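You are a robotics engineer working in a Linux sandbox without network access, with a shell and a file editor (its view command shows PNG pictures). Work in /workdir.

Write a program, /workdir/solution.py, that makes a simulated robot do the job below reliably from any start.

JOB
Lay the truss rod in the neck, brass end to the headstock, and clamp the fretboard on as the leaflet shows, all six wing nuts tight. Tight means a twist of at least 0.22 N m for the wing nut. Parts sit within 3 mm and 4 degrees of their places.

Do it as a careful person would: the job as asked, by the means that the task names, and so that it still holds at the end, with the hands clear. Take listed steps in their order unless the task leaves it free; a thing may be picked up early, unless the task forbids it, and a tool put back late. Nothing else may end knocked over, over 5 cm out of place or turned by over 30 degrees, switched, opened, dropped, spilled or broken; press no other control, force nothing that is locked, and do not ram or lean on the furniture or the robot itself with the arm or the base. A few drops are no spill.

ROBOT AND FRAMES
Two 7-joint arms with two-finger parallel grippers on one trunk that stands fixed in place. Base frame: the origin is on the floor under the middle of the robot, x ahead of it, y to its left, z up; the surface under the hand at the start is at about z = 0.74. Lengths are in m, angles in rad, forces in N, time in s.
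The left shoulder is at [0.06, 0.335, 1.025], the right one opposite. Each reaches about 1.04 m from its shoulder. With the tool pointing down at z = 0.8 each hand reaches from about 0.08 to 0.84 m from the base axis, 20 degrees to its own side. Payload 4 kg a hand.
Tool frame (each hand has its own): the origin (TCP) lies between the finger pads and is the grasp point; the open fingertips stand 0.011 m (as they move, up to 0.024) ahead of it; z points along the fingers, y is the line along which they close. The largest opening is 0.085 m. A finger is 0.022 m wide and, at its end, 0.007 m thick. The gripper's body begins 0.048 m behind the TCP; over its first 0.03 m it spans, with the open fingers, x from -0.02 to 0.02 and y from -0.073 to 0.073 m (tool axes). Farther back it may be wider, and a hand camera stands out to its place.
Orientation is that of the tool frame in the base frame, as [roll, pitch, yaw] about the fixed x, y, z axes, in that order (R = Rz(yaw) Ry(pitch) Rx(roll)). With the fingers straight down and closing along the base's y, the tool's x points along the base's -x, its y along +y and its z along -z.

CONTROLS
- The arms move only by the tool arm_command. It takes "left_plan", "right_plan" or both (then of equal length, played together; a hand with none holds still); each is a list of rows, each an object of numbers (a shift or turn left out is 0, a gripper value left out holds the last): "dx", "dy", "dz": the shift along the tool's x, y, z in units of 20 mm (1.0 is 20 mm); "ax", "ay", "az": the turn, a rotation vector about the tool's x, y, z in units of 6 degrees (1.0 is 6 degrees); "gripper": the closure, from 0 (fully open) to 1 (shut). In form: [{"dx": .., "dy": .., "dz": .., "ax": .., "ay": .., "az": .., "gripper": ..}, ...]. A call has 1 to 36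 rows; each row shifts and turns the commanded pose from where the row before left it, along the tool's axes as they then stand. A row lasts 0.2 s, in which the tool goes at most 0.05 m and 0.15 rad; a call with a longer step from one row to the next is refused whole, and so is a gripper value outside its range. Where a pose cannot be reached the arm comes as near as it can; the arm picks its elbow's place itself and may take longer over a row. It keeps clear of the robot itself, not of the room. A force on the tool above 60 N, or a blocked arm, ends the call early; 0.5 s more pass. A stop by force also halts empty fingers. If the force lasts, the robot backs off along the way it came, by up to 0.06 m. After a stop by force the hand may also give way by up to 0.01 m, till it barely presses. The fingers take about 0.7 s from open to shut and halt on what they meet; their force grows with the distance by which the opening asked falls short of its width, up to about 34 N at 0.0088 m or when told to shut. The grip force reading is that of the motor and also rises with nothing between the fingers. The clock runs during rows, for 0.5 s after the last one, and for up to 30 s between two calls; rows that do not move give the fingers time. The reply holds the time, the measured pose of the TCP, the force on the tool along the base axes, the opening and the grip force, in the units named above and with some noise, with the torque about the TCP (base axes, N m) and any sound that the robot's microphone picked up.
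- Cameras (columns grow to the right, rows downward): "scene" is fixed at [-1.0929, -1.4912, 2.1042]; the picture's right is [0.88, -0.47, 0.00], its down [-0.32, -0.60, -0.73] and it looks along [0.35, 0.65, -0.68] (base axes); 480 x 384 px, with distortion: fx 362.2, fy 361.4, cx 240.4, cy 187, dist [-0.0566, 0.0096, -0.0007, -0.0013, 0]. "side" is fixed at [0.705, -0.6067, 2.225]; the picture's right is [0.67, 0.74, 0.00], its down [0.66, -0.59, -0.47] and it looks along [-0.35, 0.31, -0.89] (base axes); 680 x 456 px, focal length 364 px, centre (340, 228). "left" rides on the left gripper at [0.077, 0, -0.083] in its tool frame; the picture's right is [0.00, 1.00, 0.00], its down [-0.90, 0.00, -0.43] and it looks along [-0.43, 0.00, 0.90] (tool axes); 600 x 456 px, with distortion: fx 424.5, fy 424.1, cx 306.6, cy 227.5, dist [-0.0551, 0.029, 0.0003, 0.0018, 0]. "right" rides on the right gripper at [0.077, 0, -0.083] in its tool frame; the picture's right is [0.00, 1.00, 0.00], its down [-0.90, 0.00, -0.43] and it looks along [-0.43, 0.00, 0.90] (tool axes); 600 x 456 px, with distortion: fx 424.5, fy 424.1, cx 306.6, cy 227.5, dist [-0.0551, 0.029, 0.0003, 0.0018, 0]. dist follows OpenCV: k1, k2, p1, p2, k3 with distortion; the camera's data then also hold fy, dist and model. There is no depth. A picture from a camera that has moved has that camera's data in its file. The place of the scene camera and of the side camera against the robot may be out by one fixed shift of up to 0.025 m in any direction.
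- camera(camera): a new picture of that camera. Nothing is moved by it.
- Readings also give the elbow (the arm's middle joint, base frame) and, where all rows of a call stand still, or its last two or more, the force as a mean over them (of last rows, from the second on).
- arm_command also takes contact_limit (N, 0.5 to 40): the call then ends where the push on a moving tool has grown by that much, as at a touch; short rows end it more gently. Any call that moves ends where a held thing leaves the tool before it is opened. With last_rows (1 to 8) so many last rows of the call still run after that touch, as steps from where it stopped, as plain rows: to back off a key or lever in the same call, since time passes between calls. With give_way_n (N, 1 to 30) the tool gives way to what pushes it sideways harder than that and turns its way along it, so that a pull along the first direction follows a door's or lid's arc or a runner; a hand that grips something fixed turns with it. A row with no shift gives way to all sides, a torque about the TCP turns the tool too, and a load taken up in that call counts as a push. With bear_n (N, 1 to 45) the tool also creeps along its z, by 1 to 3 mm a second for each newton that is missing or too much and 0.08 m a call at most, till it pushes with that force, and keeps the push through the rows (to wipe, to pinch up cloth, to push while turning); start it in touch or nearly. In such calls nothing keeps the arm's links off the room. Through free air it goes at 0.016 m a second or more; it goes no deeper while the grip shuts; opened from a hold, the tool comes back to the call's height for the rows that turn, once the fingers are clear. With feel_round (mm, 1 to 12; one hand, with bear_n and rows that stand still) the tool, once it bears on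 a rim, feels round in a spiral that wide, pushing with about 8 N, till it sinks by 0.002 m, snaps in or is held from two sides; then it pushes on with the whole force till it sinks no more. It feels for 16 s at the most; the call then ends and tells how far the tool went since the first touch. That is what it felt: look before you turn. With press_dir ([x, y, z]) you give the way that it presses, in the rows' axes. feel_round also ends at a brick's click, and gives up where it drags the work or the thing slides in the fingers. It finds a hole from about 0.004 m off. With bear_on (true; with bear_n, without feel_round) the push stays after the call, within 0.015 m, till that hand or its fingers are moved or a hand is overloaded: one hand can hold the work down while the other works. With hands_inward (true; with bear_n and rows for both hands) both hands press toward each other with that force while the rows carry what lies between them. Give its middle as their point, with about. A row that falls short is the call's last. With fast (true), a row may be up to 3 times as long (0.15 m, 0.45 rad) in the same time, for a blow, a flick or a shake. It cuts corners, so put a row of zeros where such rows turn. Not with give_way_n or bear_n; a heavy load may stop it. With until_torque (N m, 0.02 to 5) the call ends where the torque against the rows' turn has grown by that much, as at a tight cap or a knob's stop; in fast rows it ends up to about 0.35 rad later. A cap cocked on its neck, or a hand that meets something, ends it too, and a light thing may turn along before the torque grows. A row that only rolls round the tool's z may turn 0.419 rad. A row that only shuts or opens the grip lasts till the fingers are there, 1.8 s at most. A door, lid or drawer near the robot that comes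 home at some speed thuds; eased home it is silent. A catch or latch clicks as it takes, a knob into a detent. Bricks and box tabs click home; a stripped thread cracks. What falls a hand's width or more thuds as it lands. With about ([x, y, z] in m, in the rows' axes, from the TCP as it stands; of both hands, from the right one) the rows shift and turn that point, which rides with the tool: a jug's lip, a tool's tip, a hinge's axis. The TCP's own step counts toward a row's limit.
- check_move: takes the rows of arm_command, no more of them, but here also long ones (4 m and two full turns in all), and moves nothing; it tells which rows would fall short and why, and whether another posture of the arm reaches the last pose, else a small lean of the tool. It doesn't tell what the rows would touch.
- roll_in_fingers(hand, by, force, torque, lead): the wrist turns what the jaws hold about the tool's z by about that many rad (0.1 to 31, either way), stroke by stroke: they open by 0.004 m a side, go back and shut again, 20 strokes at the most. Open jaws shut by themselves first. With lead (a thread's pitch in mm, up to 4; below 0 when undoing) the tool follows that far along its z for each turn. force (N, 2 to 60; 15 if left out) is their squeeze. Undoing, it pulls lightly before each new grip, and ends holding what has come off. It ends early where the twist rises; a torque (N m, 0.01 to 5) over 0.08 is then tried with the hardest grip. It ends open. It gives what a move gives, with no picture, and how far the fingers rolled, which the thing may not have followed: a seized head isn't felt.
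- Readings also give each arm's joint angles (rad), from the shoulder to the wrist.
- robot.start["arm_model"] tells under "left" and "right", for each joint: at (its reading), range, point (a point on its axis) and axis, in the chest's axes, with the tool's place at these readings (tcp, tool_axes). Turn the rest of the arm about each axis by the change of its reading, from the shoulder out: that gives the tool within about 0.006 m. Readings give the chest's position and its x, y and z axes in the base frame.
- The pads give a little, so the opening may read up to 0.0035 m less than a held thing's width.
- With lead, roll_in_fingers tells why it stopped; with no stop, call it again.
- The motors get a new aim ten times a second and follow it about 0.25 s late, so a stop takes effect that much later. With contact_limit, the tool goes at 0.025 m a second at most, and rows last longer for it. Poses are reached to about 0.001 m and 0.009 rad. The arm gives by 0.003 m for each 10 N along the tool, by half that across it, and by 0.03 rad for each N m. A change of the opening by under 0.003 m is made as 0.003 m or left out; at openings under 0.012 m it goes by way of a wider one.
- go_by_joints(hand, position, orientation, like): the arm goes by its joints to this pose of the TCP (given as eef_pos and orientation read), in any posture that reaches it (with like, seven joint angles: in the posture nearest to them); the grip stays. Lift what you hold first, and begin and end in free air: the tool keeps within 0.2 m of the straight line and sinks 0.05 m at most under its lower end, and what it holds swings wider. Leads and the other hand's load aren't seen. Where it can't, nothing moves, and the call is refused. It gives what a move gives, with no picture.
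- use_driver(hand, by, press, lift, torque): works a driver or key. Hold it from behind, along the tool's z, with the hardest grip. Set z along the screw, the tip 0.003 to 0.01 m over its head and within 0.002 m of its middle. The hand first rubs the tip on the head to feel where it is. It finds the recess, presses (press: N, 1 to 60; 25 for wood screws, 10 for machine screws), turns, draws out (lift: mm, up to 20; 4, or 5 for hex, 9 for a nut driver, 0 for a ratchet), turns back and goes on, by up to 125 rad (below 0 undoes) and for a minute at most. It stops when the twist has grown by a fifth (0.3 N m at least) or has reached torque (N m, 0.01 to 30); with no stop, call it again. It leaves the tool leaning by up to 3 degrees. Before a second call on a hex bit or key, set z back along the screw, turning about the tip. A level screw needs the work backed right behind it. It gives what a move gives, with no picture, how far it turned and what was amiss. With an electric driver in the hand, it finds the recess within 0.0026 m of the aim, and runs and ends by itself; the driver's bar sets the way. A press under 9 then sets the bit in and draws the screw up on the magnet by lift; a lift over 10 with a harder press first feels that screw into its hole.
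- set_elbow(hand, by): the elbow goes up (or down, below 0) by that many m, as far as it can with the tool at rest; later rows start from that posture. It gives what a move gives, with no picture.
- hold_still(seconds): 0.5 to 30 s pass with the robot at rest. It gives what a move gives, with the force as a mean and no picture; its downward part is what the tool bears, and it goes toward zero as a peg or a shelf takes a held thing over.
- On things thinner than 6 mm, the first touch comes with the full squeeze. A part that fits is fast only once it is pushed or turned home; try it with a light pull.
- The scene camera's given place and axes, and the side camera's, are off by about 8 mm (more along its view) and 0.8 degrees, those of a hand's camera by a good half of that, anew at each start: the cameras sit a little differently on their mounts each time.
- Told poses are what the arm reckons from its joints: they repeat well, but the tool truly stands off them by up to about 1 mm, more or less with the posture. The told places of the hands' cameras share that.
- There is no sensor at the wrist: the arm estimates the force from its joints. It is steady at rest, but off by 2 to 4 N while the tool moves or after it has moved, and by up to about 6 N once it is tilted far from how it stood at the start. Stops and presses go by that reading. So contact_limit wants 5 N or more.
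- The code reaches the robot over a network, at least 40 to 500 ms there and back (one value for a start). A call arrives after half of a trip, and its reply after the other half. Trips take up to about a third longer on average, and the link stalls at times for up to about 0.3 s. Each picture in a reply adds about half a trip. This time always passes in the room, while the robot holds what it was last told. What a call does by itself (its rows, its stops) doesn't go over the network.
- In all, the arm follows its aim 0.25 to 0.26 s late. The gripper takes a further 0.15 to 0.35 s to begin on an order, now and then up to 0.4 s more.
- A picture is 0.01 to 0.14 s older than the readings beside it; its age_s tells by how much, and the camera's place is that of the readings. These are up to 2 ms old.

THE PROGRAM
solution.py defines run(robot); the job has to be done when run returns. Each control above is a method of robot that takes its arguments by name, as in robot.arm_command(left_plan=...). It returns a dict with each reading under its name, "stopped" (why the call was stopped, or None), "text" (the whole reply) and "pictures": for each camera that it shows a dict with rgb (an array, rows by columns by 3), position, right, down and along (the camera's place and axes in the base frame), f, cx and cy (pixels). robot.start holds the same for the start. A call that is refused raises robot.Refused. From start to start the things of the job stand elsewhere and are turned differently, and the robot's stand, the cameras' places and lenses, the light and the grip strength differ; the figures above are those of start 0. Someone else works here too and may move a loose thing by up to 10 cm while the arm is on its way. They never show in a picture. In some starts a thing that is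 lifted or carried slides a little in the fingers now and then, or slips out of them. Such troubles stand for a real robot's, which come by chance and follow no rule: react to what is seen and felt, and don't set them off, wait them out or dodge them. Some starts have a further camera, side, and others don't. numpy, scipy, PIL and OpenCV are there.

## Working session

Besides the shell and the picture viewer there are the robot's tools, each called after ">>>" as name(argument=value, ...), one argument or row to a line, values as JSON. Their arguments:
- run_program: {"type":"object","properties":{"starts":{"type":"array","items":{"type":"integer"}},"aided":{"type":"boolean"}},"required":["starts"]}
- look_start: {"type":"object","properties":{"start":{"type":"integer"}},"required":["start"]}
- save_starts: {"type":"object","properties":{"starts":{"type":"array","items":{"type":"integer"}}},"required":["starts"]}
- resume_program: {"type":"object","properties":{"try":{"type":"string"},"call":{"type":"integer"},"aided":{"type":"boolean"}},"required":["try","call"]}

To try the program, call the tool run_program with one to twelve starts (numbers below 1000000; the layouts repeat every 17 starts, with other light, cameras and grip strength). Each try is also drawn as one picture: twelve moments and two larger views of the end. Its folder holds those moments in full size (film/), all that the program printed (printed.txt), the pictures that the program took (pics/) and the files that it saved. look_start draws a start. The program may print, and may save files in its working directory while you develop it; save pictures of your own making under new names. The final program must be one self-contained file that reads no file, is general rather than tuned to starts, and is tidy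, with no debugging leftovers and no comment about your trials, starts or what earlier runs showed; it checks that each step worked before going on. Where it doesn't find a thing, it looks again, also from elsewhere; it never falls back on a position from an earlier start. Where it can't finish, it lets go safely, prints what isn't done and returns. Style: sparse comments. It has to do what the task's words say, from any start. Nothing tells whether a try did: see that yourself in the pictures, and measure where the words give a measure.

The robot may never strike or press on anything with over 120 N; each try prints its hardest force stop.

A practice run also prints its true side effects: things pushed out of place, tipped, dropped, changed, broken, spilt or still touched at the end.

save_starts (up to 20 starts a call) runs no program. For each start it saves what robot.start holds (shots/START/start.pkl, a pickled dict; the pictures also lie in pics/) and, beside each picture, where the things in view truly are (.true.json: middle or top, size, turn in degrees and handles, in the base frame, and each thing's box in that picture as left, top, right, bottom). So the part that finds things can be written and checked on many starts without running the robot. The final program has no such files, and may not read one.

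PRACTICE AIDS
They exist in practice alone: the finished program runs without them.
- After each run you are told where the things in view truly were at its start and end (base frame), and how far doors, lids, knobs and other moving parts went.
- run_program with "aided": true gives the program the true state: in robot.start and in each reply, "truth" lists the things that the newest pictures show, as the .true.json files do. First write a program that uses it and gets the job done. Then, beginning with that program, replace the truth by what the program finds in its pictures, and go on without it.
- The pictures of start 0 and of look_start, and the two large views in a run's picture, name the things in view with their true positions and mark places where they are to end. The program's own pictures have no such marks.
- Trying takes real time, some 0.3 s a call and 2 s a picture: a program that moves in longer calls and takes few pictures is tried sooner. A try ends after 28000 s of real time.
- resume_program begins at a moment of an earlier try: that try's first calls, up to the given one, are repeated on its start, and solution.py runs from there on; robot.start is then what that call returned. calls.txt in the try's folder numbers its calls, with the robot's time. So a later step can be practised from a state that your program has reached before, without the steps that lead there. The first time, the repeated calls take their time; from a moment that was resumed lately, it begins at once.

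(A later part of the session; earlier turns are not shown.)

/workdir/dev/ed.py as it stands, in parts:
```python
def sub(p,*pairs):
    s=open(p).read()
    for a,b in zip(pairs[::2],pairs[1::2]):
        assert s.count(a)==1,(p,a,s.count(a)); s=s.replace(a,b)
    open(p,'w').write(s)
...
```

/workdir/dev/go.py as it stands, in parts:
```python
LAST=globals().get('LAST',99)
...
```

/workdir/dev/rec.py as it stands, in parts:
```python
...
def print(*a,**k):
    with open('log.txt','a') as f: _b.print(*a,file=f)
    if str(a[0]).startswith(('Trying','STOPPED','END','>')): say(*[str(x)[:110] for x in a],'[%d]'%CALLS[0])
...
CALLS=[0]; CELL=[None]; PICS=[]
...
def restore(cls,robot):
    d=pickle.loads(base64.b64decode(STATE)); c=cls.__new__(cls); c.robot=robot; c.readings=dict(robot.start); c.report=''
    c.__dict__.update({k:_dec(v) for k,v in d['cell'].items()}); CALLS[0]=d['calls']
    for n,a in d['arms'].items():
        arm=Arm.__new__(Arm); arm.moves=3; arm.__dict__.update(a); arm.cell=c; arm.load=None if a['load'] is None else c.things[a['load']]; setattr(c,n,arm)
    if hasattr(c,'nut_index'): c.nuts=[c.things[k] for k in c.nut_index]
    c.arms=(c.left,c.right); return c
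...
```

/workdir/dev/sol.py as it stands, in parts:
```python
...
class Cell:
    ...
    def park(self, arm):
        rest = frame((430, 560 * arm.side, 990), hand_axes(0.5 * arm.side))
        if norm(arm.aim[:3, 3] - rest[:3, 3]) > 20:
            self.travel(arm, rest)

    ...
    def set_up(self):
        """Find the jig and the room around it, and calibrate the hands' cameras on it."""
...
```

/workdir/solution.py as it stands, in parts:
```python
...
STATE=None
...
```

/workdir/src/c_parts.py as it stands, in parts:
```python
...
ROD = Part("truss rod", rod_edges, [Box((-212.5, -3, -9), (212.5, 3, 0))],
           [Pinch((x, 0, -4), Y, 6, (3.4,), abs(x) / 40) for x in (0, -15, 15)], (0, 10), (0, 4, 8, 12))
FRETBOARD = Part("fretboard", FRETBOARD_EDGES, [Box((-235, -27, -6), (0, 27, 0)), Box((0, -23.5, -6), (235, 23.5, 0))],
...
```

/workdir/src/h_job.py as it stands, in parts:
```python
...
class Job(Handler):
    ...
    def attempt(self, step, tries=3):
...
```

```bash
cd /workdir && cat src/f_cell.py src/g_handle.py
```

```text
# ---------------------------------------------------------------- the work cell

class Cell:
    """The robot and what it knows of the bench."""

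    def __init__(self, robot):
        self.robot, self.readings, self.report = robot, dict(robot.start), ""
        self.left, self.right = Arm(self, "left"), Arm(self, "right")
        self.arms = (self.left, self.right)
        self.level, self.bench, self.jig, self.leaflet = 740.0, None, None, []
        self.fixtures, self.things, self.pins_in_board = [], [], list(BOARD_PINS)

    def call(self, control, **arguments):
        try:
            reply = getattr(self.robot, control)(**arguments)
        except self.robot.Refused as refusal:
            raise Trouble(f"{control} was refused: {refusal}") from refusal
        self.readings.update(reply)
        self.report = reply["text"]
        return reply["stopped"]

    def picture(self, camera):
        return self.robot.camera(camera=camera)["pictures"][camera]

    def nearest(self, point):
        return min(self.arms, key=lambda arm: norm(point - arm.shoulder))

    def loose(self, part):
        return [thing for thing in self.things if thing.part is part and not thing.fitted]

    def boxes(self, skip=()):
        skip = [*skip, *(arm.load for arm in self.arms)]
        return self.fixtures + [box for thing in self.things if thing not in skip for box in thing.boxes]

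    def obstacles(self, arm, skip=()):
        """All that stands in an arm's way, the other hand included."""
        other = self.arms[arm is self.left]
        return Obstacles(self.boxes(skip) + [box.grown(12) for box in other.boxes] + (other.load.boxes if other.load else []))

    def ways(self, arm, goal):
        """Ways to a pose, the lowest first."""
        yield [goal]
        start = arm.aim
        for z, straighten in itertools.product((max(start[2, 3], goal[2, 3]), 850, 905, 950, 1020), range(3)):
            up = arm.raised(straightened(start) if straighten else start, z)
            over = arm.raised(straightened(goal) if straighten > 1 else goal, z)
            middle = arm.line(up, over, step=10)
            middle = middle[len(middle) // 2]
            yield [up, over, goal]
            for x in (660, 560):
                if middle[0, 3] > x:
                    yield [up, shifted(middle, X * (x - middle[0, 3])), over, goal]

    def travel(self, arm, goal, opening=None):
        if arm.wound_up and not (arm.load and arm.load.part.long):
            arm.move(arm.raised(straightened(shifted(arm.aim, Z * 40)), 900))
            arm.move(frame((430, 400 * arm.side, 1040), hand_axes(0.2 * arm.side)))
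            arm.unwind()
        obstacles, clouds = self.obstacles(arm), arm.clouds(max(arm.opening, opening or 0))
        need = min(14, obstacles.gap(clouds, arm.aim), obstacles.gap(clouds, goal)) - 0.5
        pace = dict(step=22, turn=0.06) if arm.load and arm.load.part.long else {}
        for slack in (0.7, 1.2):
            for way in self.ways(arm, goal):
                poses = arm.route(way, step=15, turn=0.1)
                if all(arm.reaches(pose, slack) for pose in poses) and all(obstacles.gap(clouds, pose) > need for pose in poses):
                    return arm.move(*way, opening=opening, **pace)
        raise Trouble(f"the {arm.name} hand has no free way")

    def park(self, arm):
        rest = frame((430, 560 * arm.side, 990), hand_axes(0.5 * arm.side))
        if norm(arm.aim[:3, 3] - rest[:3, 3]) > 20:
            self.travel(arm, rest)

    def clear_for(self, arm):
        """Take the other hand out of the way, unless it holds something."""
        other = self.arms[arm is self.left]
        if not other.load:
            self.park(other)

    def inspect(self, arm, point, distance=180.0, slants=(0.1,), skip=(), across=np.zeros(3)):
        """Pictures of a point from different sides, at about these slants."""
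        self.clear_for(arm)
        obstacles, other = self.obstacles(arm), self.arms[arm is self.left]
        blockers = self.boxes(skip) + [box for box in other.boxes if box.distance(point) > 15]
        poses = [pose for far in (distance, 1.4 * distance)
                 for pose in arm.view_poses(point, far, np.arange(-2.4, 2.5, 0.6), np.arange(-0.45, 0.95, 0.15))]
        views = []
        for slant in slants:
            def cost(pose):
                way = (pose @ MOUNT)[:3, 3] - point
                alike = sum(angle_between(way, view.camera[:3, 3] - point) < 0.5 for view in views)
                effort = 5 * abs(arm.twist(pose) - arm.twist(arm.aim)) + 12 * lean_of(pose)
                astray = abs(angle_between(way, Z) - slant) + 2 * abs(unit(way) @ across)
                return effort + 60 * astray + 0.4 * norm(way) + 100 * alike

            for pose in sorted(poses, key=cost):
                hidden = any(box.hides((pose @ MOUNT)[:3, 3], point[None] + Z * 8, 3)[0] for box in blockers)
                if not hidden and obstacles.gap(hand_clouds(OPEN), pose) > 20:
                    self.travel(arm, pose, OPEN)
                    views.append(arm.look())
                    break
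        return views

    def survey(self, spots=((690, 300), (380, 300))):
        views = []
        for arm in self.arms:
            self.clear_for(arm)
            for x, y in spots:
                self.travel(arm, next(arm.view_poses((x, y * arm.side, self.level), 530, (0,), (0, -0.2))), OPEN)
                views.append(arm.look())
        return views

    def set_up(self):
        """Find the jig and the room around it, and calibrate the hands' cameras on it."""
        self.fixtures = [Box((200, -900, 0), (1100, 900, self.level + 110))]
        views = self.survey()
        for arm in self.arms:
            arm.bench_colour = bench_colour([view for view in views if view.arm is arm], self.level)
        self.jig = find_jig(views, self.level)
        if self.jig is None:
            raise Trouble("the neck in its jig is not to be seen")
        self.calibrate([view for arm in self.arms[::-1] for view in self.calibration_views(arm)])
        self.bench = find_bench(views, self.level)
        leaflet = find_leaflet(views, self.bench)
        self.leaflet = [] if leaflet is None else [LEAFLET_BOX.placed(leaflet)]
        self.fixtures = [Box((200, -1000, 600), (1300, 1000, self.level)), *self.leaflet,
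                         *(box.placed(self.jig) for box in JIG_BOXES + STUD_BOXES)]
        self.take_stock(views)
        self.fixtures += [box.placed(thing.pose) for thing in self.loose(FRETBOARD) for box in REST_BOXES]

    def calibration_views(self, arm):
        self.clear_for(arm)
        ends = carry(self.jig, [(-190, 0, 0), (205, 0, 0)])
        spots = [p for p in np.linspace(*ends, 20) if norm((p - arm.shoulder)[:2]) < 630] or [ends[int(arm.side > 0)]]
        outer, inner = (spots[-1], spots[0]) if arm is self.left else (spots[0], spots[-1])
        views = []
        for target, distance, twist, slant in ((outer, 200, 1.7, 0.45), (inner, 230, 1.2, 0.2), (inner, 200, 0, 0),
                                               (outer, 330, 0, 0.45), (outer, 200, -0.6, 0.1), (outer, 220, -1.8, 0.45)):
            for pose in arm.view_poses(target, distance, (twist, twist / 2), (slant, 0.2, 0)):
                self.travel(arm, shifted(pose, Z * max(0, self.level + 150 - pose[2, 3])))
                views.append(arm.look())
                break
        return views

    def calibrate(self, views):
        """Fit the cameras' mounts, the arms' places and the jig to pictures of the neck and of the fingers."""
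        for _ in range(3):
            fits = [(view, *refine([view], NECK, search([view], NECK, self.jig, (24, 16, 0, 0, 0, 0.026)), (5, 5, 5, 0.01, 0.01, 0.02)))
                    for view in views]
            changes = [difference(pose, self.jig) for _, pose, share in fits if share > 0.7] or [np.zeros(6)]
            self.jig = nudged(self.jig, np.median(changes, 0) * (1, 1, 0, 0, 0, 1))
            if len(changes) == len(views):
                break
        first, middle = self.jig, frame(self.jig[:3, 3])
        spread = 2 * [5, 5, 5, 0.01, 0.01, 0.01, 0.4, 0.4, 0.4, 0.001, 0.001, 0.001] + [10, 10, 0.3, 2e-4, 2e-4, 0.03]

        def apply(x):
            for arm, own in zip(self.arms, x[:24].reshape(2, 12)):
                arm.mount, arm.base = nudged(MOUNT, own[:6]), nudged(middle, own[6:]) @ inv(middle)
            self.jig = nudged(first, x[24:])

        def misses(x):
            apply(x)
            return np.concatenate([t.misses(self.jig) for t in neck] + [t.misses(None) for t in fingers])

        neck = [trace for view, pose, share in fits if share > 0.7 for trace in traces([view], NECK, pose, 2)]
        fingers, x = [], np.zeros(30)
        for scale, reach in ((3, 5), (1.2, 3), (0.7, 2), (0.5, 2)):
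            if min(sum(trace.view.arm is arm for trace in neck) for arm in self.arms) < 3:
                raise Trouble("the neck is not seen clearly")
            x = solve(misses, np.concatenate([t.weight for t in neck] + [0.3 * t.weight for t in fingers]), spread, scale, x, 2)
            apply(x)
            neck, fingers = traces(views, NECK, self.jig, reach), traces(views, FINGERS, None, 3 * reach)
        if agreement(neck, self.jig) < 0.7:
            raise Trouble("the cameras' pictures of the neck do not agree")
        self.level = self.jig[2, 3] - NECK_TOP

    def take_stock(self, views):
        """Find all loose things anew."""
        self.things = [thing for thing in self.things if thing.fitted]
        hidden = self.leaflet + [box for thing in self.things for box in thing.boxes]
        for part, count, likeness, outline, height in LOOKS:
            count -= sum(thing.part is part for thing in self.things)
            if count:
                level = Map(views, self.level + height, hidden, self.bench)
                found = find_flat(views, level, part, likeness, outline, heading(self.jig), count)
                self.things += [Thing(part, pose) for pose in found]
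        for board in self.loose(BOARD):
            self.things += [Thing(PIN, board.pose @ frame(top)) for top in self.pins_in_board]
        hidden += [box.grown(6).placed(self.jig) for box in STUD_BOXES] + [box.grown(2) for rod in self.loose(ROD) for box in rod.boxes]
        for point in find_patches(views, steel_like, self.level + 11, (100, 900), hidden, self.bench):
            self.things.append(Thing(NUT, frame(point - Z * 11), vague=True))


# ---------------------------------------------------------------- taking and setting down

Grip = namedtuple("Grip", "cost pinch pose in_hand opening")
Plan = namedtuple("Plan", "cost arm grip hover goal")
HOVER = 45.0


def lined_up(in_hand, pinch):
    """How a thing lies in the hand once the jaws have centred it and turned it into line."""
    axis = in_hand[:3, :3] @ pinch.axis
    axes = swing(axis, Y * np.sign(axis[1])) @ in_hand[:3, :3]
    return frame(carry(in_hand, pinch.point) * (1, 0, 1) - axes @ pinch.point, axes)


def grips(thing, pinches):
    """Ways to take a thing. With a skew or a roll the jaws turn it into line as they close."""
    part = thing.part
    for pinch in pinches:
        point, axis = carry(thing.pose, pinch.point), thing.pose[:3, :3] @ pinch.axis
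        if abs(axis[2]) > 0.6:
            continue
        for flip, lean, roll in itertools.product((1, -1), part.leans, part.rolls):
            y = flip * unit(axis * (1, 1, 0))
            axes = rot(np.cross(y, Z) * roll) @ rot(y * lean) @ np.c_[np.cross(Z, y), y, -Z]
            low = -np.sign(axes[2, 0]) * 11
            pad = np.array([low * min(1, abs(lean) / (65 * DEG)), 0, fingertip(pinch.width)])
            for (rank, depth), skew in itertools.product(enumerate(pinch.depths), both_ways(pinch.skews)):
                place = point - axes @ pad - Z * (depth + axes[2, 0] * (low - pad[0]))
                touches = (point + np.outer((1, -1), axis) * pinch.width / 2 - place) @ axes
                if np.abs(touches[:, 0]).max() > 9 or touches[:, 2].max() > pad[2] - 2:
                    continue
                turned = frame(point, rot(Z * skew)) @ frame(place - point, axes)
                cost = pinch.cost + 0.4 * rank + abs(lean) + 3 * abs(skew) + 4 * abs(roll) + 2 * abs(axis[2])
                opening = (pinch.width + 22 * abs(np.sin(skew))) / np.cos(skew) + part.spare
                yield Grip(cost, pinch, turned, lined_up(inv(frame(place, axes)) @ thing.pose, pinch), min(opening, OPEN))


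def tilt_of(pose):
    return angle_between(pose[:3, 2], Z)


class Handler(Cell):
    def plan(self, thing, goals, pinches=None, arms=None, lean=63 * DEG, start=None):
        """The easiest grip that takes a thing from where it lies, or from start, to one of the goals."""
        others, thing = self.boxes([thing]), thing if start is None else Thing(thing.part, start)
        around, with_it = Obstacles(others), Obstacles(others + thing.boxes)
        options = [(grip.cost + arm.strain(grip.pose), arm, grip) for grip in grips(thing, pinches or thing.part.pinches)
                   if min(angle_between(goal[:3, :3] @ grip.in_hand[2, :3], -Z) for goal in goals[:2]) < lean
                   for arm in arms or self.arms if arm.reaches(grip.pose)]
        plans = []
        for cost, arm, grip in sorted(options, key=lambda option: option[0]):
            if len(plans) > 10 or plans and cost > min(plan.cost for plan in plans):
                break
            wide, shut = hand_clouds(round(grip.opening)), hand_clouds(round(grip.pinch.width))
            if around.gap(shut, grip.pose, 1) < 0.9 or with_it.gap(wide, grip.pose, 1) < 0.9:
                continue
            ways = [way for way in (-grip.pose[:3, 2] * HOVER, Z * HOVER) if arm.reaches(shifted(grip.pose, way), 0.6)
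                    and all(with_it.gap(wide, shifted(grip.pose, way * k / 8), 2) > min(0.9 * k, 1.9) for k in range(1, 9))]
            ends = [(arm.strain(tool) + lean_of(tool) + 0.1 * norm(goal[:3, 3] - goals[0][:3, 3]) / 100, tool, goal)
                    for goal in goals for tool in [goal @ inv(grip.in_hand)]
                    if ways and arm.reaches(tool) and arm.reaches(shifted(tool, Z * HOVER))]
            for more, tool, goal in sorted(ends, key=lambda end: end[0])[:12]:
                if around.gap(hand_clouds(round(grip.pinch.width + 7)), tool, 1) > 0.9:
                    tight = sum(6 - around.gap(wide, shifted(pose, Z * 5), 6) for pose in (grip.pose, tool))
                    plans.append(Plan(cost + more + 0.15 * tight, arm, grip, shifted(grip.pose, ways[0]), goal))
                    break
        return min(plans, key=lambda plan: plan.cost, default=None)

    def cover(self, thing):
        """What may hide some of a thing."""
        return [box.grown(-1.5) for box in self.boxes([thing])[1:]]

    def locate(self, thing):
        """Look at a thing from near by."""
        part, point = thing.part, thing.middle
        arm = self.nearest(point)
        if part is NUT:
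            views = self.inspect(arm, point, 175, (0, 0.6), [thing])
            pose, score = fit_nut(views, point, self.level, self.leaflet)
            pose, share = refine(views, NUT_EDGES, pose, (1, 1, 1, 0.1, 0.1, 0.1), reaches=(3, 2, 2))
            pose = self.rested(pose)
            share *= score > 15
        else:
            views = self.inspect(arm, point, 400 if part.long else 190, (0.55, 0.55) if part is PIN else (0.1,), [thing, *self.loose(BOARD)])
            pose, share = fit_flat(views, part, thing.pose, 6, 6, 2 * DEG, self.cover(thing))
        if share < 0.4:
            raise Trouble(f"the {part.name} is not where it was")
        thing.pose, thing.vague = pose, False

    def rested(self, pose):
        """A nut's pose with the small errors taken out that it can't have if it stands or lies on a level face."""
        middle, axis = carry(pose, Z * 10), pose[:3, 2]
        axes = pose[:3, :3]
        if tilt_of(pose) < 12 * DEG:
            axes = swing(axis, Z) @ axes
        elif abs(axis[2]) < 0.12:
            axes = swing(axis, axis * (1, 1, 0)) @ axes
        pose = frame(middle - 10 * axes[:, 2], axes)
        low = carry(pose, NUT_POINTS)[:, 2].min() - 0.2
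        floor = min((self.level, self.level + 9), key=lambda z: abs(z - low))
        return shifted(pose, Z * 0.7 * (floor - low)) if abs(floor - low) < 2.5 else pose

    def take(self, thing, plan):
        arm, grip, part = plan.arm, plan.grip, thing.part
        self.clear_for(arm)
        self.travel(arm, plan.hover, grip.opening)
        view = arm.look()
        pose, share = refine([view], part.edges, thing.pose, (1, 1, 0.3, 0, 0, 0.02), self.cover(thing), (6, 3, 2), frame(thing.middle))
        if share < 0.35:
            raise Trouble(f"the {part.name} has moved")
        target, thing.pose = pose @ inv(thing.pose) @ grip.pose, pose
        near = shifted(target, (plan.hover - grip.pose)[:3, 3] * 0.2)
        if arm.play(arm.route([near], step=15) + arm.line(near, target, step=4), contact_limit=14):
            arm.move(plan.hover)
            raise Trouble(f"the fingers met something on their way to the {part.name}")
        arm.jaws(0)
        if not grip.pinch.width - 5 < arm.opening < grip.pinch.width + 4:
            width = arm.opening
            arm.jaws(grip.opening)
            arm.move(plan.hover)
            raise Trouble(f"the jaws closed to {width:.0f} mm on the {part.name}")
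        arm.load, arm.in_hand = thing, lined_up(inv(arm.tool) @ target @ grip.in_hand, grip.pinch)
        arm.origin = thing.pose
        arm.move(shifted(arm.aim, Z * HOVER), step=15)

    def let_go(self, arm):
        arm.jaws(min(arm.opening + 9, OPEN))
        arm.load = None
        arm.move(shifted(arm.aim, Z * HOVER), step=20)

    def set_down(self, arm, goal):
        tool = goal @ inv(arm.in_hand)
        self.travel(arm, shifted(tool, Z * 30))
        arm.move(shifted(tool, Z * 6), step=12)
        arm.feel(-Z * 7.5)
        self.let_go(arm)

    def free_spots(self, thing, room, count=3):
        """Clear places on the bench between the robot and the jig."""
        middle = carry(self.jig, (0, 0, 0))
        spots = np.array([(x, y, self.level) for x in np.arange(middle[0] - 220, middle[0] - 110, 20) for y in range(-300, 301, 25)])
        gaps = Obstacles(self.boxes([thing])[1:]).distances(spots + Z * 5).min(0)
        cost = np.abs(spots[:, 1]) / 150 + np.abs(spots[:, 0] - 390) / 150 + 3 * np.maximum(1 - gaps / room, 0)
        chosen = []
        for spot in spots[np.argsort(cost)]:
            if all(norm(spot - other) > 70 for other in chosen):
                chosen.append(spot)
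        return chosen[:count]

    def stand_up(self, nut):
        """Set a nut upright in front of the jig, or lay it there so that this can be done next."""
        spots, yaws = self.free_spots(nut, 90), np.arange(0, 360, 30) * DEG
        upright = [flat(*spot, yaw) for spot in spots for yaw in yaws]
        plan = self.plan(nut, upright)
        if not plan:
            lying = [flat(*spot, yaw) @ frame(Y * 10 + Z * 8.5, rot(X * np.pi / 2)) for spot in spots[:2] for yaw in yaws]
            later = [(plan.cost, k) for k, pose in enumerate(lying) for plan in [self.plan(nut, upright, [BY_TIPS], start=pose)] if plan]
            turned = frame(Z * 10, rot(Z * np.pi)) @ frame(-Z * 10)
            plan = next(filter(None, (self.plan(nut, [lying[k], lying[k] @ turned]) for _, k in sorted(later))), None)
        if not plan:
            raise Trouble("a wing nut can't be taken where it lies")
        self.take(nut, plan)
        self.set_down(plan.arm, plan.goal)
```

```bash
cd /workdir && cat src/h_job.py; cat dev/go.py dev/rec.py dev/build.py dev/ed.py dev/vs.py dev/off.py dev/t20.py
```

```text
# ---------------------------------------------------------------- the job

# The jaws are pried open this far on a nut's hub once it resists with about 0.6 N m.
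PRIED = 18.5


class Job(Handler):
    def on_neck(self, x, y, z, pitch=0.0, yaw=0.0):
        return self.jig @ frame((x, y, z), rot(Z * yaw) @ rot(Y * pitch))

    def choose(self, part, place):
        """The loose part that lies best for a place."""
        things = self.loose(part)
        if not things:
            raise Trouble(f"no loose {part.name} is to be seen")
        return min(things, key=lambda thing: norm(thing.middle - place) + 1000 * sum(norm(thing.middle - spot) < 20 for spot in self.tried))

    def nuts_near(self, thing, within):
        cloud = carry(thing.pose, thing.part.cloud)
        gaps = [(Obstacles(nut.boxes).distances(cloud).min(), k) for k, nut in enumerate(self.loose(NUT)) if nut is not thing]
        return [self.loose(NUT)[k] for gap, k in sorted(gaps) if gap < within]

    def prepare(self, thing, goals, **limits):
        """Plan to take a thing to a goal. Wing nuts that are in the way are set aside first."""
        for nut in self.nuts_near(thing, 25):
            if nut.vague:
                self.locate(nut)
        for _ in range(3):
            on_top = [nut for nut in self.nuts_near(thing, 2) if thing.part is not NUT and nut.pose[2, 3] > self.level + 9]
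            plan = None if on_top else self.plan(thing, goals, **limits)
            if plan:
                return plan
            for nut in (on_top or self.nuts_near(thing, 25))[:1]:
                self.stand_up(nut)
                self.locate(thing)
        raise Trouble(f"the {thing.part.name} can't be taken where it lies")

    def fetch(self, part, goals, height, drop=1.5):
        """Take a part and hold it at that height over the goal that suits best. The fingers stop short by drop."""
        goals = [self.jig @ goal for goal in goals]
        thing = self.choose(part, goals[0][:3, 3])
        self.tried.append(thing.middle)
        self.locate(thing)
        plan = self.prepare(thing, [shifted(goal, Z * drop) for goal in goals])
        for board in self.loose(BOARD) if part is PIN else ():
            place = thing.pose[:3, 3]
        self.take(thing, plan)
        for board in self.loose(BOARD) if part is PIN else ():
            self.pins_in_board = [top for top in self.pins_in_board if norm(carry(board.pose, top) - place) > 15]
        goal = shifted(plan.goal, -Z * drop)
        self.travel(plan.arm, shifted(goal, Z * height) @ inv(plan.arm.in_hand))
        return plan.arm, goal

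    def measure(self, arm):
        """Find how a load lies in the hand, with the other hand's camera as well. Returns how far it has slid."""
        thing, part, other = arm.load, arm.load.part, self.arms[arm is self.left]
        if part.long:
            end = carry(thing.pose, X * 190 * np.sign(-arm.side * thing.pose[1, 0]))
            views = self.inspect(other, end, 170, (0.75, 0), [thing])
        else:
            views = self.inspect(other, thing.middle, 200, (0.9,), [thing], arm.tool[:3, 0])
        views.append(arm.look())
        hidden = arm.boxes[len(HAND_BODY)::4] + [box.placed(self.jig) for box in STUD_BOXES]
        pads, turn = arm.tool @ frame(Z * (fingertip(arm.opening) - 4)), min(10 / norm(part.cloud).max(), 0.4)
        starts = (thing.pose, search(views, part.edges, thing.pose, (9, 0, 9, 0, turn, 0), hidden, pads))
        fits = [refine(views, part.edges, start, (2, 0.3, 2, 0.003, turn / 2, 0.004), hidden, about=pads) for start in starts]
        pose, share = fits[fits[1][1] > fits[0][1] + 0.05]
        slid = part.apart(pose, thing.pose)
        print('   measure', part.name, len(views), 'views', [round(f[1], 2) for f in fits], 'slid %.1f' % slid, difference(inv(pads) @ pose, inv(pads) @ thing.pose) * [1, 1, 1, 57, 57, 57])
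        if share < 0.35:
            raise Trouble(f"the {part.name} is not seen in the hand")
        if slid > 2 or part not in (PIN, NUT):
            thing.pose, arm.in_hand = pose, inv(arm.tool) @ pose
        return slid

    def put(self, part, goals, entry, drop=1.5):
        """Lower a part onto its pins or into its hole, which it meets at the height entry over its goal."""
        arm, goal = self.fetch(part, goals, entry + 10, drop)
        for _ in range(3):
            self.measure(arm)
            tool = goal @ inv(arm.in_hand)
            short = max(0, carry(goal, part.cloud)[:, 2].min() + 1 - carry(tool, hand_clouds(round(arm.opening))[0])[:, 2].min())
            arm.move(shifted(tool, Z * (entry + 3)), step=5)
            if part.long:
                arm.square_up(shifted(tool, Z * (entry + 3)))
            arm.feel(-Z * (entry + 4 - short), 8)
            for width in (2, 4, None):
                if arm.tool[2, 3] - tool[2, 3] < short + 0.25 * entry:
                    return self.leave(arm, goal)
                if width:
                    arm.feel_round(width)
            arm.move(shifted(tool, Z * (entry + 10)), step=5)
        raise Trouble(f"the {part.name} does not go down")

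    def leave(self, arm, goal):
        """Let go of a load and look from the side whether it lies in its place."""
        thing, part = arm.load, arm.load.part
        self.let_go(arm)
        thing.pose = goal
        views = self.inspect(arm, goal[:3, 3], 380 if part.long else 200, (0.6,), [thing], self.jig[:3, 0] * part.long)
        hidden = [box.placed(self.jig) for box in STUD_BOXES] + [box.placed(shifted(self.jig, -Z * 3.5)) for box in JIG_BOXES]
        pose, share = refine(views, part.edges, goal, (1, 0.5, 3, 0.002, 0.01, 0.003), hidden)
        off = part.apart(pose, goal)
        print('   check', part.name, round(share, 2), round(off, 2), difference(pose, goal) * [1, 1, 1, 57, 57, 57])
        if share < 0.4 or off > 3.5:
            raise Trouble(f"the {part.name} does not lie in its place")
        thing.fitted = True

    def lay_rod(self):
        arm, goal = self.fetch(ROD, [frame(X * np.mean(CHANNEL[:2]))], 24, 9)
        self.measure(arm)

        def tool(x, z, pitch):
            return self.on_neck(CHANNEL[0] + x, 0, z, -pitch * DEG) @ frame((212.5, 0, 9)) @ inv(arm.in_hand)

        arm.move(tool(5, 3, 1.5), step=5)
        arm.square_up(tool(5, 3, 1.5))
        along, across = self.jig[:3, :2].T
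        arm.slide([across * y - Z * z for y, z in ((0, 2), (0, 4), (1, 5), (0, 5), (-1, 5), (-1, 6), (0, 6), (0, 7))])
        arm.slide([-along * x for x in (2, 4, 5, 6)])
        arm.play([shifted(tool(-0.5, -4, pitch), across * y)
                  for pitch, y in zip(np.linspace(1.4, 0.2, 12), itertools.cycle((0, 0.8, 0, -0.8)))], contact_limit=10)
        arm.feel(-Z * 2.5)
        self.leave(arm, goal)

    def start_nut(self, stud):
        """Stand a nut up, put it on a stud and turn it till it has taken the thread."""
        top = carry(self.jig, stud)
        arm, nut = self.nearest(top), self.choose(NUT, top)
        self.tried.append(nut.middle)
        for _ in range(4):
            self.locate(nut)
            goals = [self.on_neck(*stud, yaw=yaw * DEG) for yaw in range(0, 360, 30)]
            plan = tilt_of(nut.pose) < 0.1 and self.plan(nut, goals, [BY_HUB], [arm], DEG)
            if plan:
                break
            self.stand_up(nut)
        else:
            raise Trouble("a wing nut can't be stood up")
        self.take(nut, plan)
        axes = hand_axes(arm.bearing(top) + 2.55)
        tool = frame(top - axes @ arm.in_hand[:3, 3], axes)
        self.travel(arm, shifted(tool, Z * 15))
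        if self.measure(arm) > 2.5:
            raise Trouble("a wing nut has slid in the fingers")
        tool = frame(top - axes @ arm.in_hand[:3, 3], axes)
        arm.move(shifted(tool, Z * 3), step=5)
        arm.feel(-Z * 9, 8)
        print('   nut on stud', nut.pose[:3, 3] - top, arm.force)
        if nut.pose[2, 3] - top[2] > -2:
            arm.feel_round(2)
            print('   felt round', nut.pose[:3, 3] - top, arm.force)
        arm.play(arm.turning(5.1, 0.3, nut.pose[:3, 3]), bear_n=6)
        height = nut.pose[2, 3]
        print('   turned', nut.pose[:3, 3] - top, arm.force)
        arm.slide([Z * z for z in (1, 2, 3, 4, 4)])
        print('   pulled', nut.pose[:3, 3] - top, arm.force)
        if nut.pose[2, 3] > height + 2:
            raise Trouble("a wing nut does not take the thread")
        arm.slide([-Z * 2.5] * 2)
        arm.load, nut.fitted = None, True
        nut.pose = flat(*top[:2], top[2] - LEAD_IN - PITCH * 5.1 / (2 * np.pi), heading(nut.pose))
        self.nuts.append(nut)

    def stroke(self, nut, pace):
        """Take a nut on its stud by the hub and turn it by up to half a turn. Returns whether it is tight."""
        arm, seat = self.nearest(nut.middle), self.jig[2, 3] + BAR_TOP
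        bearing = arm.bearing(nut.middle)
        ahead = 1.0 + wrap(heading(nut.pose) - bearing - 1.0, np.pi)
        tool = frame(carry(nut.pose, Z * (2.5 + fingertip(BY_HUB.width))), hand_axes(bearing + ahead))
        if norm(arm.aim[:3, 3] - tool[:3, 3]) > 6:
            self.clear_for(arm)
            self.travel(arm, shifted(tool, Z * 25), 50)
            arm.move(tool, step=8)
        poses = [arm.aim, *arm.turning(-arm.side * (arm.twist(arm.aim) - arm.twist(tool))), tool]
        arm.play([*poses, tool], [1 - 50 / OPEN] * len(poses) + [1])
        if not 12 < arm.opening < 30:
            raise Trouble(f"the jaws closed to {arm.opening:.0f} mm on a wing nut")

        def turned():
            return wrap(heading(tool) - heading(arm.tool) - 2) + 2

        room = min(np.pi, ahead + 2.4)
        if arm.opening < PRIED and arm.play(arm.turning(room, pace), until_torque=0.55):
            for _ in range(8):
                if arm.opening > PRIED or turned() > ahead + 2.5:
                    break
                arm.play(arm.turning(0.12))
        tight = arm.opening > PRIED
        nut.pose = flat(*nut.pose[:2, 3], max(nut.pose[2, 3] - PITCH * turned() / (2 * np.pi), seat), heading(arm.tool) + 0.55 * tight)
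        if pace < 0.3 or tight: print('   stroke: turned %.2f T %.2f opening %.1f height %.1f' % (turned(), arm.reading('ft_torque')[2], arm.opening, nut.pose[2, 3] - seat))
        return tight

    def release(self, nut):
        arm = self.nearest(nut.middle)
        arm.jaws(50)
        arm.move(shifted(arm.aim, Z * 25))

    def run_down(self):
        """Turn the newest nut down till it is just clear of its bar, so that the bar stays level."""
        nut = self.nuts[-1]
        for _ in range(14):
            if nut.pose[2, 3] < self.jig[2, 3] + BAR_TOP + PITCH / 2 or self.stroke(nut, 0.39):
                break
        self.release(nut)

    def tighten(self, index):
        nut = self.nuts[index]
        tight = any(self.stroke(nut, 0.2) for _ in range(12))
        self.release(nut)
        if not tight:
            raise Trouble("a wing nut does not get tight")

    def steps(self):
        step = functools.partial

        def places(point, yaws):
            return [flat(*point, yaw * DEG) for yaw in yaws]

        yield "laying the truss rod", self.lay_rod
        for hole in PIN_HOLES:
            yield "setting the locating pins", step(self.put, PIN, places(hole + Z * PIN_TOP, range(0, 360, 15)), 30 - PIN_TOP)
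        yield "laying the fretboard", step(self.put, FRETBOARD, places(Z * 6, [0]), PIN_TOP, 8)
        yield "laying the caul", step(self.put, CAUL, places(Z * 30, [0, 180]), PIN_TOP - 6)
        for x in STUDS[::2, 0]:
            yield "laying the clamp bars", step(self.put, BAR, places((x, 0, BAR_TOP), [90, -90]), STUD_TOP - 30)
        for stud in STUDS:
            yield "screwing on the wing nuts", step(self.start_nut, stud)
            yield "screwing on the wing nuts", self.run_down
        for index in (3, 2, 1, 0, 5, 4, 3, 2, 1, 0):
            yield "tightening the wing nuts", step(self.tighten, index)

    def recover(self):
        """Empty the hands and look at the whole bench again."""
        for arm in self.arms:
            if arm.load and arm.opening > 2:
                arm.move(shifted(arm.aim, Z * 30), step=10)
                self.set_down(arm, arm.origin)
            arm.load = None
        self.take_stock(self.survey())

    def attempt(self, step, tries=3):
        self.tried = []
        for _ in range(tries):
            try:
                return step()
            except Trouble as trouble:
                print(f"Trying again: {trouble}.")
            self.recover()
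        step()


def run(robot):
    job = Job(robot)
    job.nuts = []
    steps = list(job.steps())
    try:
        job.set_up()
        while steps:
            job.attempt(steps[0][1])
            steps.pop(0)
    except Trouble as trouble:
        print(f"Stopped: {trouble}. Not done: {', '.join(dict.fromkeys(name for name, _ in steps))}.")
    for arm in job.arms:
        job.park(arm)
LAST=globals().get('LAST',99)
def run(robot):
    if STATE: job=restore(Job,robot)
    else:
        job=Job(robot); job.nuts=[]; job.set_up()
    steps=list(job.steps())[getattr(job,'step_no',0):LAST]
    try:
        while steps:
            job.attempt(steps[0][1]); steps.pop(0)
    except Trouble as trouble:
        print('STOPPED',trouble,len(steps))
    for arm in job.arms: job.park(arm)
    print('END t=%.0f calls %d'%(job.readings['t'],CALLS[0]))
import pickle,base64,time as _time
np.set_printoptions(precision=2,suppress=True,linewidth=200)
import builtins as _b
say=_b.print
def print(*a,**k):
    with open('log.txt','a') as f: _b.print(*a,file=f)
    if str(a[0]).startswith(('Trying','STOPPED','END','>')): say(*[str(x)[:110] for x in a],'[%d]'%CALLS[0])
def dump(name,views,**kw):
    pickle.dump(dict(views=[dict({k:x for k,x in v.__dict__.items() if k not in('arm','rgb')},png=cv2.imencode('.png',v.rgb)[1],arm=v.arm.name) for v in views],
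      arms={v.arm.name:dict(base=v.arm.base,mount=v.arm.mount,bench_colour=v.arm.bench_colour) for v in views},**kw),open(name+'.pkl','wb'))
CALLS=[0]; CELL=[None]; PICS=[]
_call,_look,_init=Cell.call,Arm.look,Cell.__init__
def _count(self,control,**a):
    CALLS[0]+=1; r=_call(self,control,**a)
    if r and not (('until_torque' in a or a.get('contact_limit',99)<10) and ('as much as was asked' in str(r) or 'amount asked' in str(r))): print('   [%d] stopped: %s'%(CALLS[0],str(r)[:130]))
    if 'sound' in self.report or 'thud' in self.report: print('   [%d] SOUND'%CALLS[0],[l[:100] for l in self.report.split('\n') if 'sound' in l or 'thud' in l])
    return r
def _seen(self):
    CALLS[0]+=1; v=_look(self); v.call=CALLS[0]
    dump('v%04d'%CALLS[0],[v],jig=self.cell.jig,things=[(t.part.name,t.pose,t.fitted) for t in self.cell.things],loads={a.name:(a.load.part.name,a.in_hand,a.tool,a.opening) for a in self.cell.arms if a.load})
    return v
Cell.call,Arm.look=_count,_seen
PARTS={p.name:p for p in globals().values() if isinstance(p,Part)} if False else None
def _parts(): return {p.name:p for p in list(globals().values()) if isinstance(p,Part)}
def _enc(x):
    if isinstance(x,Box): return ('#box',x.half,x.pose)
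    if isinstance(x,Thing): return ('#thing',dict(x.__dict__,part=x.part.name))
    if isinstance(x,list): return [_enc(y) for y in x]
    return x
def _dec(x):
    if isinstance(x,list): return [_dec(y) for y in x]
    if isinstance(x,tuple) and len(x) and isinstance(x[0],str):
        if x[0]=='#box': return Box(-x[1],x[1],x[2])
        if x[0]=='#thing':
            t=Thing(_parts()[x[1]['part']],None); t.__dict__.update(dict(x[1],part=t.part)); return t
    return x
def checkpoint(c,name):
    c.call('hold_still',seconds=0.5)
    if hasattr(c,'nuts'): c.nut_index=[c.things.index(n) for n in c.nuts]
    d=dict(cell={k:_enc(v) for k,v in c.__dict__.items() if k not in('robot','readings','left','right','arms','report')},calls=CALLS[0],
      arms={a.name:dict({k:v for k,v in a.__dict__.items() if k not in('cell','load')},load=c.things.index(a.load) if a.load else None) for a in c.arms})
    pickle.dump(d,open('ck_%s.pkl'%name,'wb'))
def restore(cls,robot):
    d=pickle.loads(base64.b64decode(STATE)); c=cls.__new__(cls); c.robot=robot; c.readings=dict(robot.start); c.report=''
    c.__dict__.update({k:_dec(v) for k,v in d['cell'].items()}); CALLS[0]=d['calls']
    for n,a in d['arms'].items():
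        arm=Arm.__new__(Arm); arm.moves=3; arm.__dict__.update(a); arm.cell=c; arm.load=None if a['load'] is None else c.things[a['load']]; setattr(c,n,arm)
    if hasattr(c,'nut_index'): c.nuts=[c.things[k] for k in c.nut_index]
    c.arms=(c.left,c.right); return c
def truth(c,word):
    return [(np.round(np.array(t['centre'])*1000).tolist(),t['yaw'],t['tilt'],t['foot_top_z']) for t in c.readings.get('truth',[]) if word in t['name']]
def desc(p): return '%s yaw %.1f tilt %.1f'%(p[:3,3],heading(p)/DEG,tilt_of(p)/DEG)
_take=Handler.take
def _take2(self,thing,plan):
    g=plan.grip; tg=plan.goal@inv(g.in_hand)
    print('  [%d] take %s %s %s: width %.0f open %.0f lean %.0f twist %.1f stretch %.0f cost %.1f -> goal lean %.0f twist %.1f'%(CALLS[0],thing.part.name,desc(thing.pose),plan.arm.name,g.pinch.width,g.opening,lean_of(g.pose)/DEG,plan.arm.twist(g.pose),plan.arm.stretch(g.pose),plan.cost,lean_of(tg)/DEG,plan.arm.twist(tg)),flush=True)
    _take(self,thing,plan); print('     got width %.1f'%plan.arm.opening)
Handler.take=_take2
VERBOSE=globals().get('VERBOSE',0)
_play=Arm.play
def _play2(self,poses,closures=None,**o):
    r=_play(self,poses,closures,**o)
    if r=='the arm fell short' or VERBOSE>0 or self.wound_up:
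        print('   [%d] %s rows %d %s -> %s lean %.0f miss %s joints %s elbow %s F %s'%(CALLS[0],self.name,len(poses),o,self.tool[:3,3],lean_of(self.tool)/DEG,difference(self.tool,poses[-1])*[1,1,1,57,57,57],self.reading('joint angles'),self.reading('elbow'),self.force))
        if r=='the arm fell short' and 0: print('      ',self.cell.report[:400].split('\n')[0])
    return r
Arm.play=_play2
_attempt=Job.attempt
STEP=[0]
def _attempt2(self,step,*a,**k):
    name=getattr(step,'func',step).__name__; self.step_no=getattr(self,'step_no',0)
    if name!='tighten' and name!='run_down': checkpoint(self,'%02d'%self.step_no)
    print('## step',self.step_no,name,'call',CALLS[0],'t=%.0f'%self.readings['t'],flush=True)
    r=_attempt(self,step,*a,**k); self.step_no+=1; return r
Job.attempt=_attempt2
_feel,_round=Arm.feel,Arm.feel_round
def _round2(self,*a,**k):
    b=self.tool[:3,3]; r=_round(self,*a,**k); print('   [%d] felt round: moved %s'%(CALLS[0],self.tool[:3,3]-b)); return r
Arm.feel_round=_round2
import glob,sys,base64,pickle
s=''.join(open(f).read() for f in sorted(glob.glob('/workdir/src/*.py')))
open('/workdir/dev/sol.py','w').write(s)
if len(sys.argv)>1:
    if sys.argv[1]!='final':
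        s+='\n\nSTATE=None\n'
        for a in sys.argv[1:]:
            if a.endswith('.pkl'):
                b=open(a,'rb').read(); s+='STATE=%r\n'%base64.b64encode(b); print('resume at call',pickle.loads(b)['calls'])
            elif '=' in a: s+=a+'\n'
            else: s+=open('/workdir/dev/'+a).read()
    open('/workdir/solution.py','w').write(s)
def sub(p,*pairs):
    s=open(p).read()
    for a,b in zip(pairs[::2],pairs[1::2]):
        assert s.count(a)==1,(p,a,s.count(a)); s=s.replace(a,b)
    open(p,'w').write(s)
def cut(p,a,b,new):
    s=open(p).read(); i=s.index(a); j=len(s) if b is None else s.index(b,i); open(p,'w').write(s[:i]+new+s[j:])
# usage: vs.py run out.png cols scale call[:x,y,z,half]...   (point in the jig frame)
import os; os.chdir('/workdir')
from off import *
run,out,cols,scale=sys.argv[1],sys.argv[2],int(sys.argv[3]),float(sys.argv[4])
run=glob.glob(f'runs/{run}*')[0] if not os.path.isdir(run) else run
items=sys.argv[5:] or [os.path.basename(f)[1:5] for f in sorted(glob.glob(run+'/v*.pkl'))]
ims=[]
P={p.name:p for p in sol.__dict__.values() if isinstance(p,Part)}
for it in items:
    mark=it.endswith('+'); it=it.rstrip('+')
    n,*crop=it.split(':'); c,vs,d=load(f'{run}/v{int(n):04d}.pkl')
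    cr=None
    if crop:
        a=[float(x) for x in crop[0].split(',')]; cr=(carry(d['jig'],a[:3]),a[3])
    things=[(P[k].edges,p) for k,p,f in d['things']] if mark else []
    im=draw(vs[0],things,scale,cr).copy(); cv2.putText(im,n,(4,16),0,.55,(0,255,255),2); ims.append(im)
sheet(ims,out,cols); print(items)
import sys,pickle,glob,json,time; sys.path.insert(0,'/workdir/dev')
from sol import *
import sol
np.set_printoptions(precision=2,suppress=True,linewidth=200)
class FakeRobot:
    def __init__(s): s.start=pickle.load(open('/workdir/shots/0/start.pkl','rb'))
def load(f,c=None):
    d=pickle.load(open(f,'rb'))
    if c is None:
        c=Cell(FakeRobot())
        for n,a in d['arms'].items(): getattr(c,n).__dict__.update(a)
    vs=[]
    for v in d['views']:
        w=View.__new__(View); w.__dict__.update(v); w.rgb=cv2.imdecode(v['png'],1); w.arm=getattr(c,v['arm']); vs.append(w)
    return c,vs,d
def draw(view,items,scale=1,crop=None):
    """items: (shape,pose[,colour])"""
    im=cv2.resize(view.rgb[...,::-1].copy(),None,fx=scale,fy=scale,interpolation=cv2.INTER_CUBIC)
    for it in items:
        for t in traces([view],it[0],it[1],2):
            for uv,a in zip(t.uv,t.agreement(it[1])):
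                p=(uv+.5)*scale-.5
                cv2.circle(im,(int(p[0]*16),int(p[1]*16)),12,(0,255,0) if a>.5 else (255,0,255),-1,cv2.LINE_AA,4)
    if crop is not None:
        p,h=crop; u,v=np.int32(view.project(np.array([p]))[0]*scale); h=int(h*scale)
        im=cv2.copyMakeBorder(im,h,h,h,h,0); u=int(np.clip(u,0,600*scale)); v=int(np.clip(v,0,456*scale)); im=im[v:v+2*h,u:u+2*h]
    return im
def sheet(ims,out,cols):
    h=max(i.shape[0] for i in ims); w=max(i.shape[1] for i in ims)
    M=np.zeros(((len(ims)+cols-1)//cols*h,min(cols,len(ims))*w,3),np.uint8)
    for k,i in enumerate(ims):
        r,c=divmod(k,cols); M[r*h:r*h+i.shape[0],c*w:c*w+i.shape[1]]=i
    cv2.imwrite('/workdir/view/'+out,M)
def groups(views,shape,pose,key,reach=4):
    G={}
    for t in traces(views,shape,pose,reach):
        m=t.misses(pose); P=carry(pose,t.points); 
        e=t.edges; out=np.where((((t.view.camera[:3,3]-P)@pose[:3,:3]*e.face).sum(1)>0)[:,None],e.beyond,e.face)
        g=((t.view.project(carry(pose,t.points+out*.1))-t.uv)*t.across).sum(1)*10
        for k in range(len(m)):
            if t.weight[k]>.5 and g[k]>.5*424/norm(P[k]-t.view.camera[:3,3]): G.setdefault(key(pick(e,k)),[]).append(-m[k]/g[k])
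    return {k:(round(float(np.median(v)),2),len(v)) for k,v in sorted(G.items(),key=str) if len(v)>2}
def ortho(view,pose,x0,x1,y0,y1,s,grid=10):
    xs,ys=np.meshgrid(np.arange(x0,x1,1/s),np.arange(y1,y0,-1/s)); P=carry(pose,np.c_[xs.ravel(),ys.ravel(),0*xs.ravel()])
    uv=view.project(P).reshape(*xs.shape,2).astype(np.float32)
    im=cv2.remap(view.rgb,uv[...,0],uv[...,1],cv2.INTER_CUBIC)[...,::-1].copy()
    for x in range(-(-x0//grid)*grid,x1,grid):
        for y in range(-(-y0//grid)*grid,y1,grid): cv2.circle(im,(int((x-x0)*s),int((y1-y)*s)),2 if x==0 or y==0 else 1,(0,0,255),-1)
    return im
from off import *
import base64
def unpack(f):
    import sol
    src=open('/workdir/dev/rec.py').read()
    ns=dict(sol.__dict__); ns['STATE']=base64.b64encode(open(f,'rb').read())
    a=src.index('def _parts'); b=src.index('def truth')
    exec('import pickle,base64\nCALLS=[0]\n'+src[a:b],ns)
    return ns['restore'](sol.Job,FakeRobot())
if __name__=='__main__':
    c=unpack('runs/011_start5/ck_setup.pkl')
    rod=c.loose(ROD)[0]; print(rod.pose); print(c.leaflet[0].pose, c.jig)
    for t in c.things: print(t.part.name,t.pose[:3,3],heading(t.pose)/DEG)
    around=Obstacles(c.boxes([rod])); goal=c.on_neck(9.6,0,0)
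    for g in list(grips(rod,ROD.pinches))[:42]:
        if c.left.reaches(g.pose):
            print(g.pose[:3,3],g.pose[:3,2],g.pose[:3,0],[round(around.gap([cl],g.pose),1) for cl in hand_clouds(18)],around.gap(hand_clouds(13),goal@inv(g.in_hand)))
```

```bash
cd /workdir && python3 - <<'E'
import sys; sys.path.insert(0,'dev')
from ed import *
sub('src/h_job.py','fits[fits[1][1] > fits[0][1] + 0.05]','fits[int(fits[1][1] > fits[0][1] + 0.05)]')
sub('src/c_parts.py','Y, 6, (3.4,), abs(x) / 40)','Y, 6, (3.2, 2.3, 1.4), abs(x) / 40)')
open('dev/go.py','w').write('''LAST=globals().get('LAST',99)
def run(robot):
    import traceback
    try:
        if STATE: job=restore(Job,robot)
        else:
            job=Job(robot); job.nuts=[]; job.set_up()
        steps=list(job.steps())[getattr(job,'step_no',0):LAST]
        try:
            while steps:
                job.attempt(steps[0][1]); steps.pop(0)
        except Trouble as trouble:
            print('STOPPED',trouble,len(steps))
        for arm in job.arms: job.park(arm)
        print('END t=%.0f calls %d'%(job.readings['t'],CALLS[0]))
    except Exception as e:
        print(traceback.format_exc()); print('STOPPED crash',repr(e))
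''')
E
cat runs/032_start20/log.txt | head -20; python3 dev/build.py LAST=10 rec.py runs/032_start17/ck_00.pkl go.py
```

```text
## step 0 lay_rod call 36 t=83
Trying again: the truss rod can't be taken where it lies.
  [50] take truss rod [752.27 326.65 748.19] yaw 89.8 tilt 0.0 left: width 6 open 18 lean 0 twist 1.6 stretch 694 cost 1.0 -> goal lean 0 twist 1.2
     got width 5.9
resume at call 36
```

>>> resume_program(
  try="032_start17",
  call=36,
)

```text
start 17: the program ran to its end; ended at 562 s after 186 calls; force stops 0; side effects: none; picture: runs/033_start17/film.png
truly, at the start (base frame, m): blue truss rod middle [0.773, 0.376, 0.745], turned -89.0 degrees; slotted rosewood fretboard middle [0.697, 0.354, 0.76], turned -86.0 degrees; long maple caul middle [0.689, -0.137, 0.752], turned -92.0 degrees; brass locating pin middle [0.604, -0.231, 0.766], turned -88.0 degrees; brass locating pin middle [0.606, -0.287, 0.766], turned -88.0 degrees; red clamp bar middle [0.758, 0.031, 0.746], turned -8.0 degrees; red clamp bar middle [0.759, -0.156, 0.746], turned 0.0 degrees; red clamp bar middle [0.879, -0.212, 0.746], turned 5.0 degrees; wing nut middle [0.433, -0.005, 0.748], turned -54.0 degrees; wing nut middle [0.694, -0.403, 0.748], turned 45.0 degrees; wing nut middle [0.761, -0.27, 0.748], turned 4.0 degrees; wing nut middle [0.545, -0.194, 0.757], turned -39.0 degrees; wing nut middle [0.774, -0.331, 0.748], turned 120.0 degrees; neck clamping jig middle [0.557, 0.19, 0.79], turned -90.0 degrees; wing nut board middle [0.557, -0.261, 0.75], turned -88.0 degrees
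truly, at the end (base frame, m): blue truss rod middle [0.557, 0.114, 0.783], turned -90.0 degrees; slotted rosewood fretboard middle [0.557, 0.105, 0.791], turned -90.0 degrees; long maple caul middle [0.558, 0.105, 0.806], turned -90.0 degrees; red clamp bar middle [0.743, 0.121, 0.746], turned -7.0 degrees; red clamp bar middle [0.759, -0.156, 0.746], turned 0.0 degrees; red clamp bar middle [0.879, -0.212, 0.746], turned 5.0 degrees; wing nut middle [0.694, -0.403, 0.748], turned 45.0 degrees; wing nut middle [0.761, -0.27, 0.748], turned 4.0 degrees; wing nut middle [0.546, -0.195, 0.757], turned -39.0 degrees; wing nut middle [0.774, -0.331, 0.748], turned 120.0 degrees; leaflet middle [0.897, 0.105, 0.873], turned -91.0 degrees; neck clamping jig middle [0.557, 0.19, 0.79], turned -90.0 degrees; short tone bar middle [0.432, -0.608, 0.747], turned 2.0 degrees; long tone bar middle [0.442, -0.652, 0.747], turned -1.0 degrees; fretboard rest middle [0.697, 0.354, 0.748], turned -86.0 degrees; short brace middle [0.567, -0.564, 0.745], turned 0.0 degrees
Trying again: the clamp bar has moved. [182]
Trying again: the left hand has no free way. [200]
Trying again: the left hand was stopped on its way: the arm fell short. [220]
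STOPPED the left hand was stopped on its way: the arm fell short 5 [221]
STOPPED crash Trouble('the left hand was stopped on its way: the arm fell short') [222]
```

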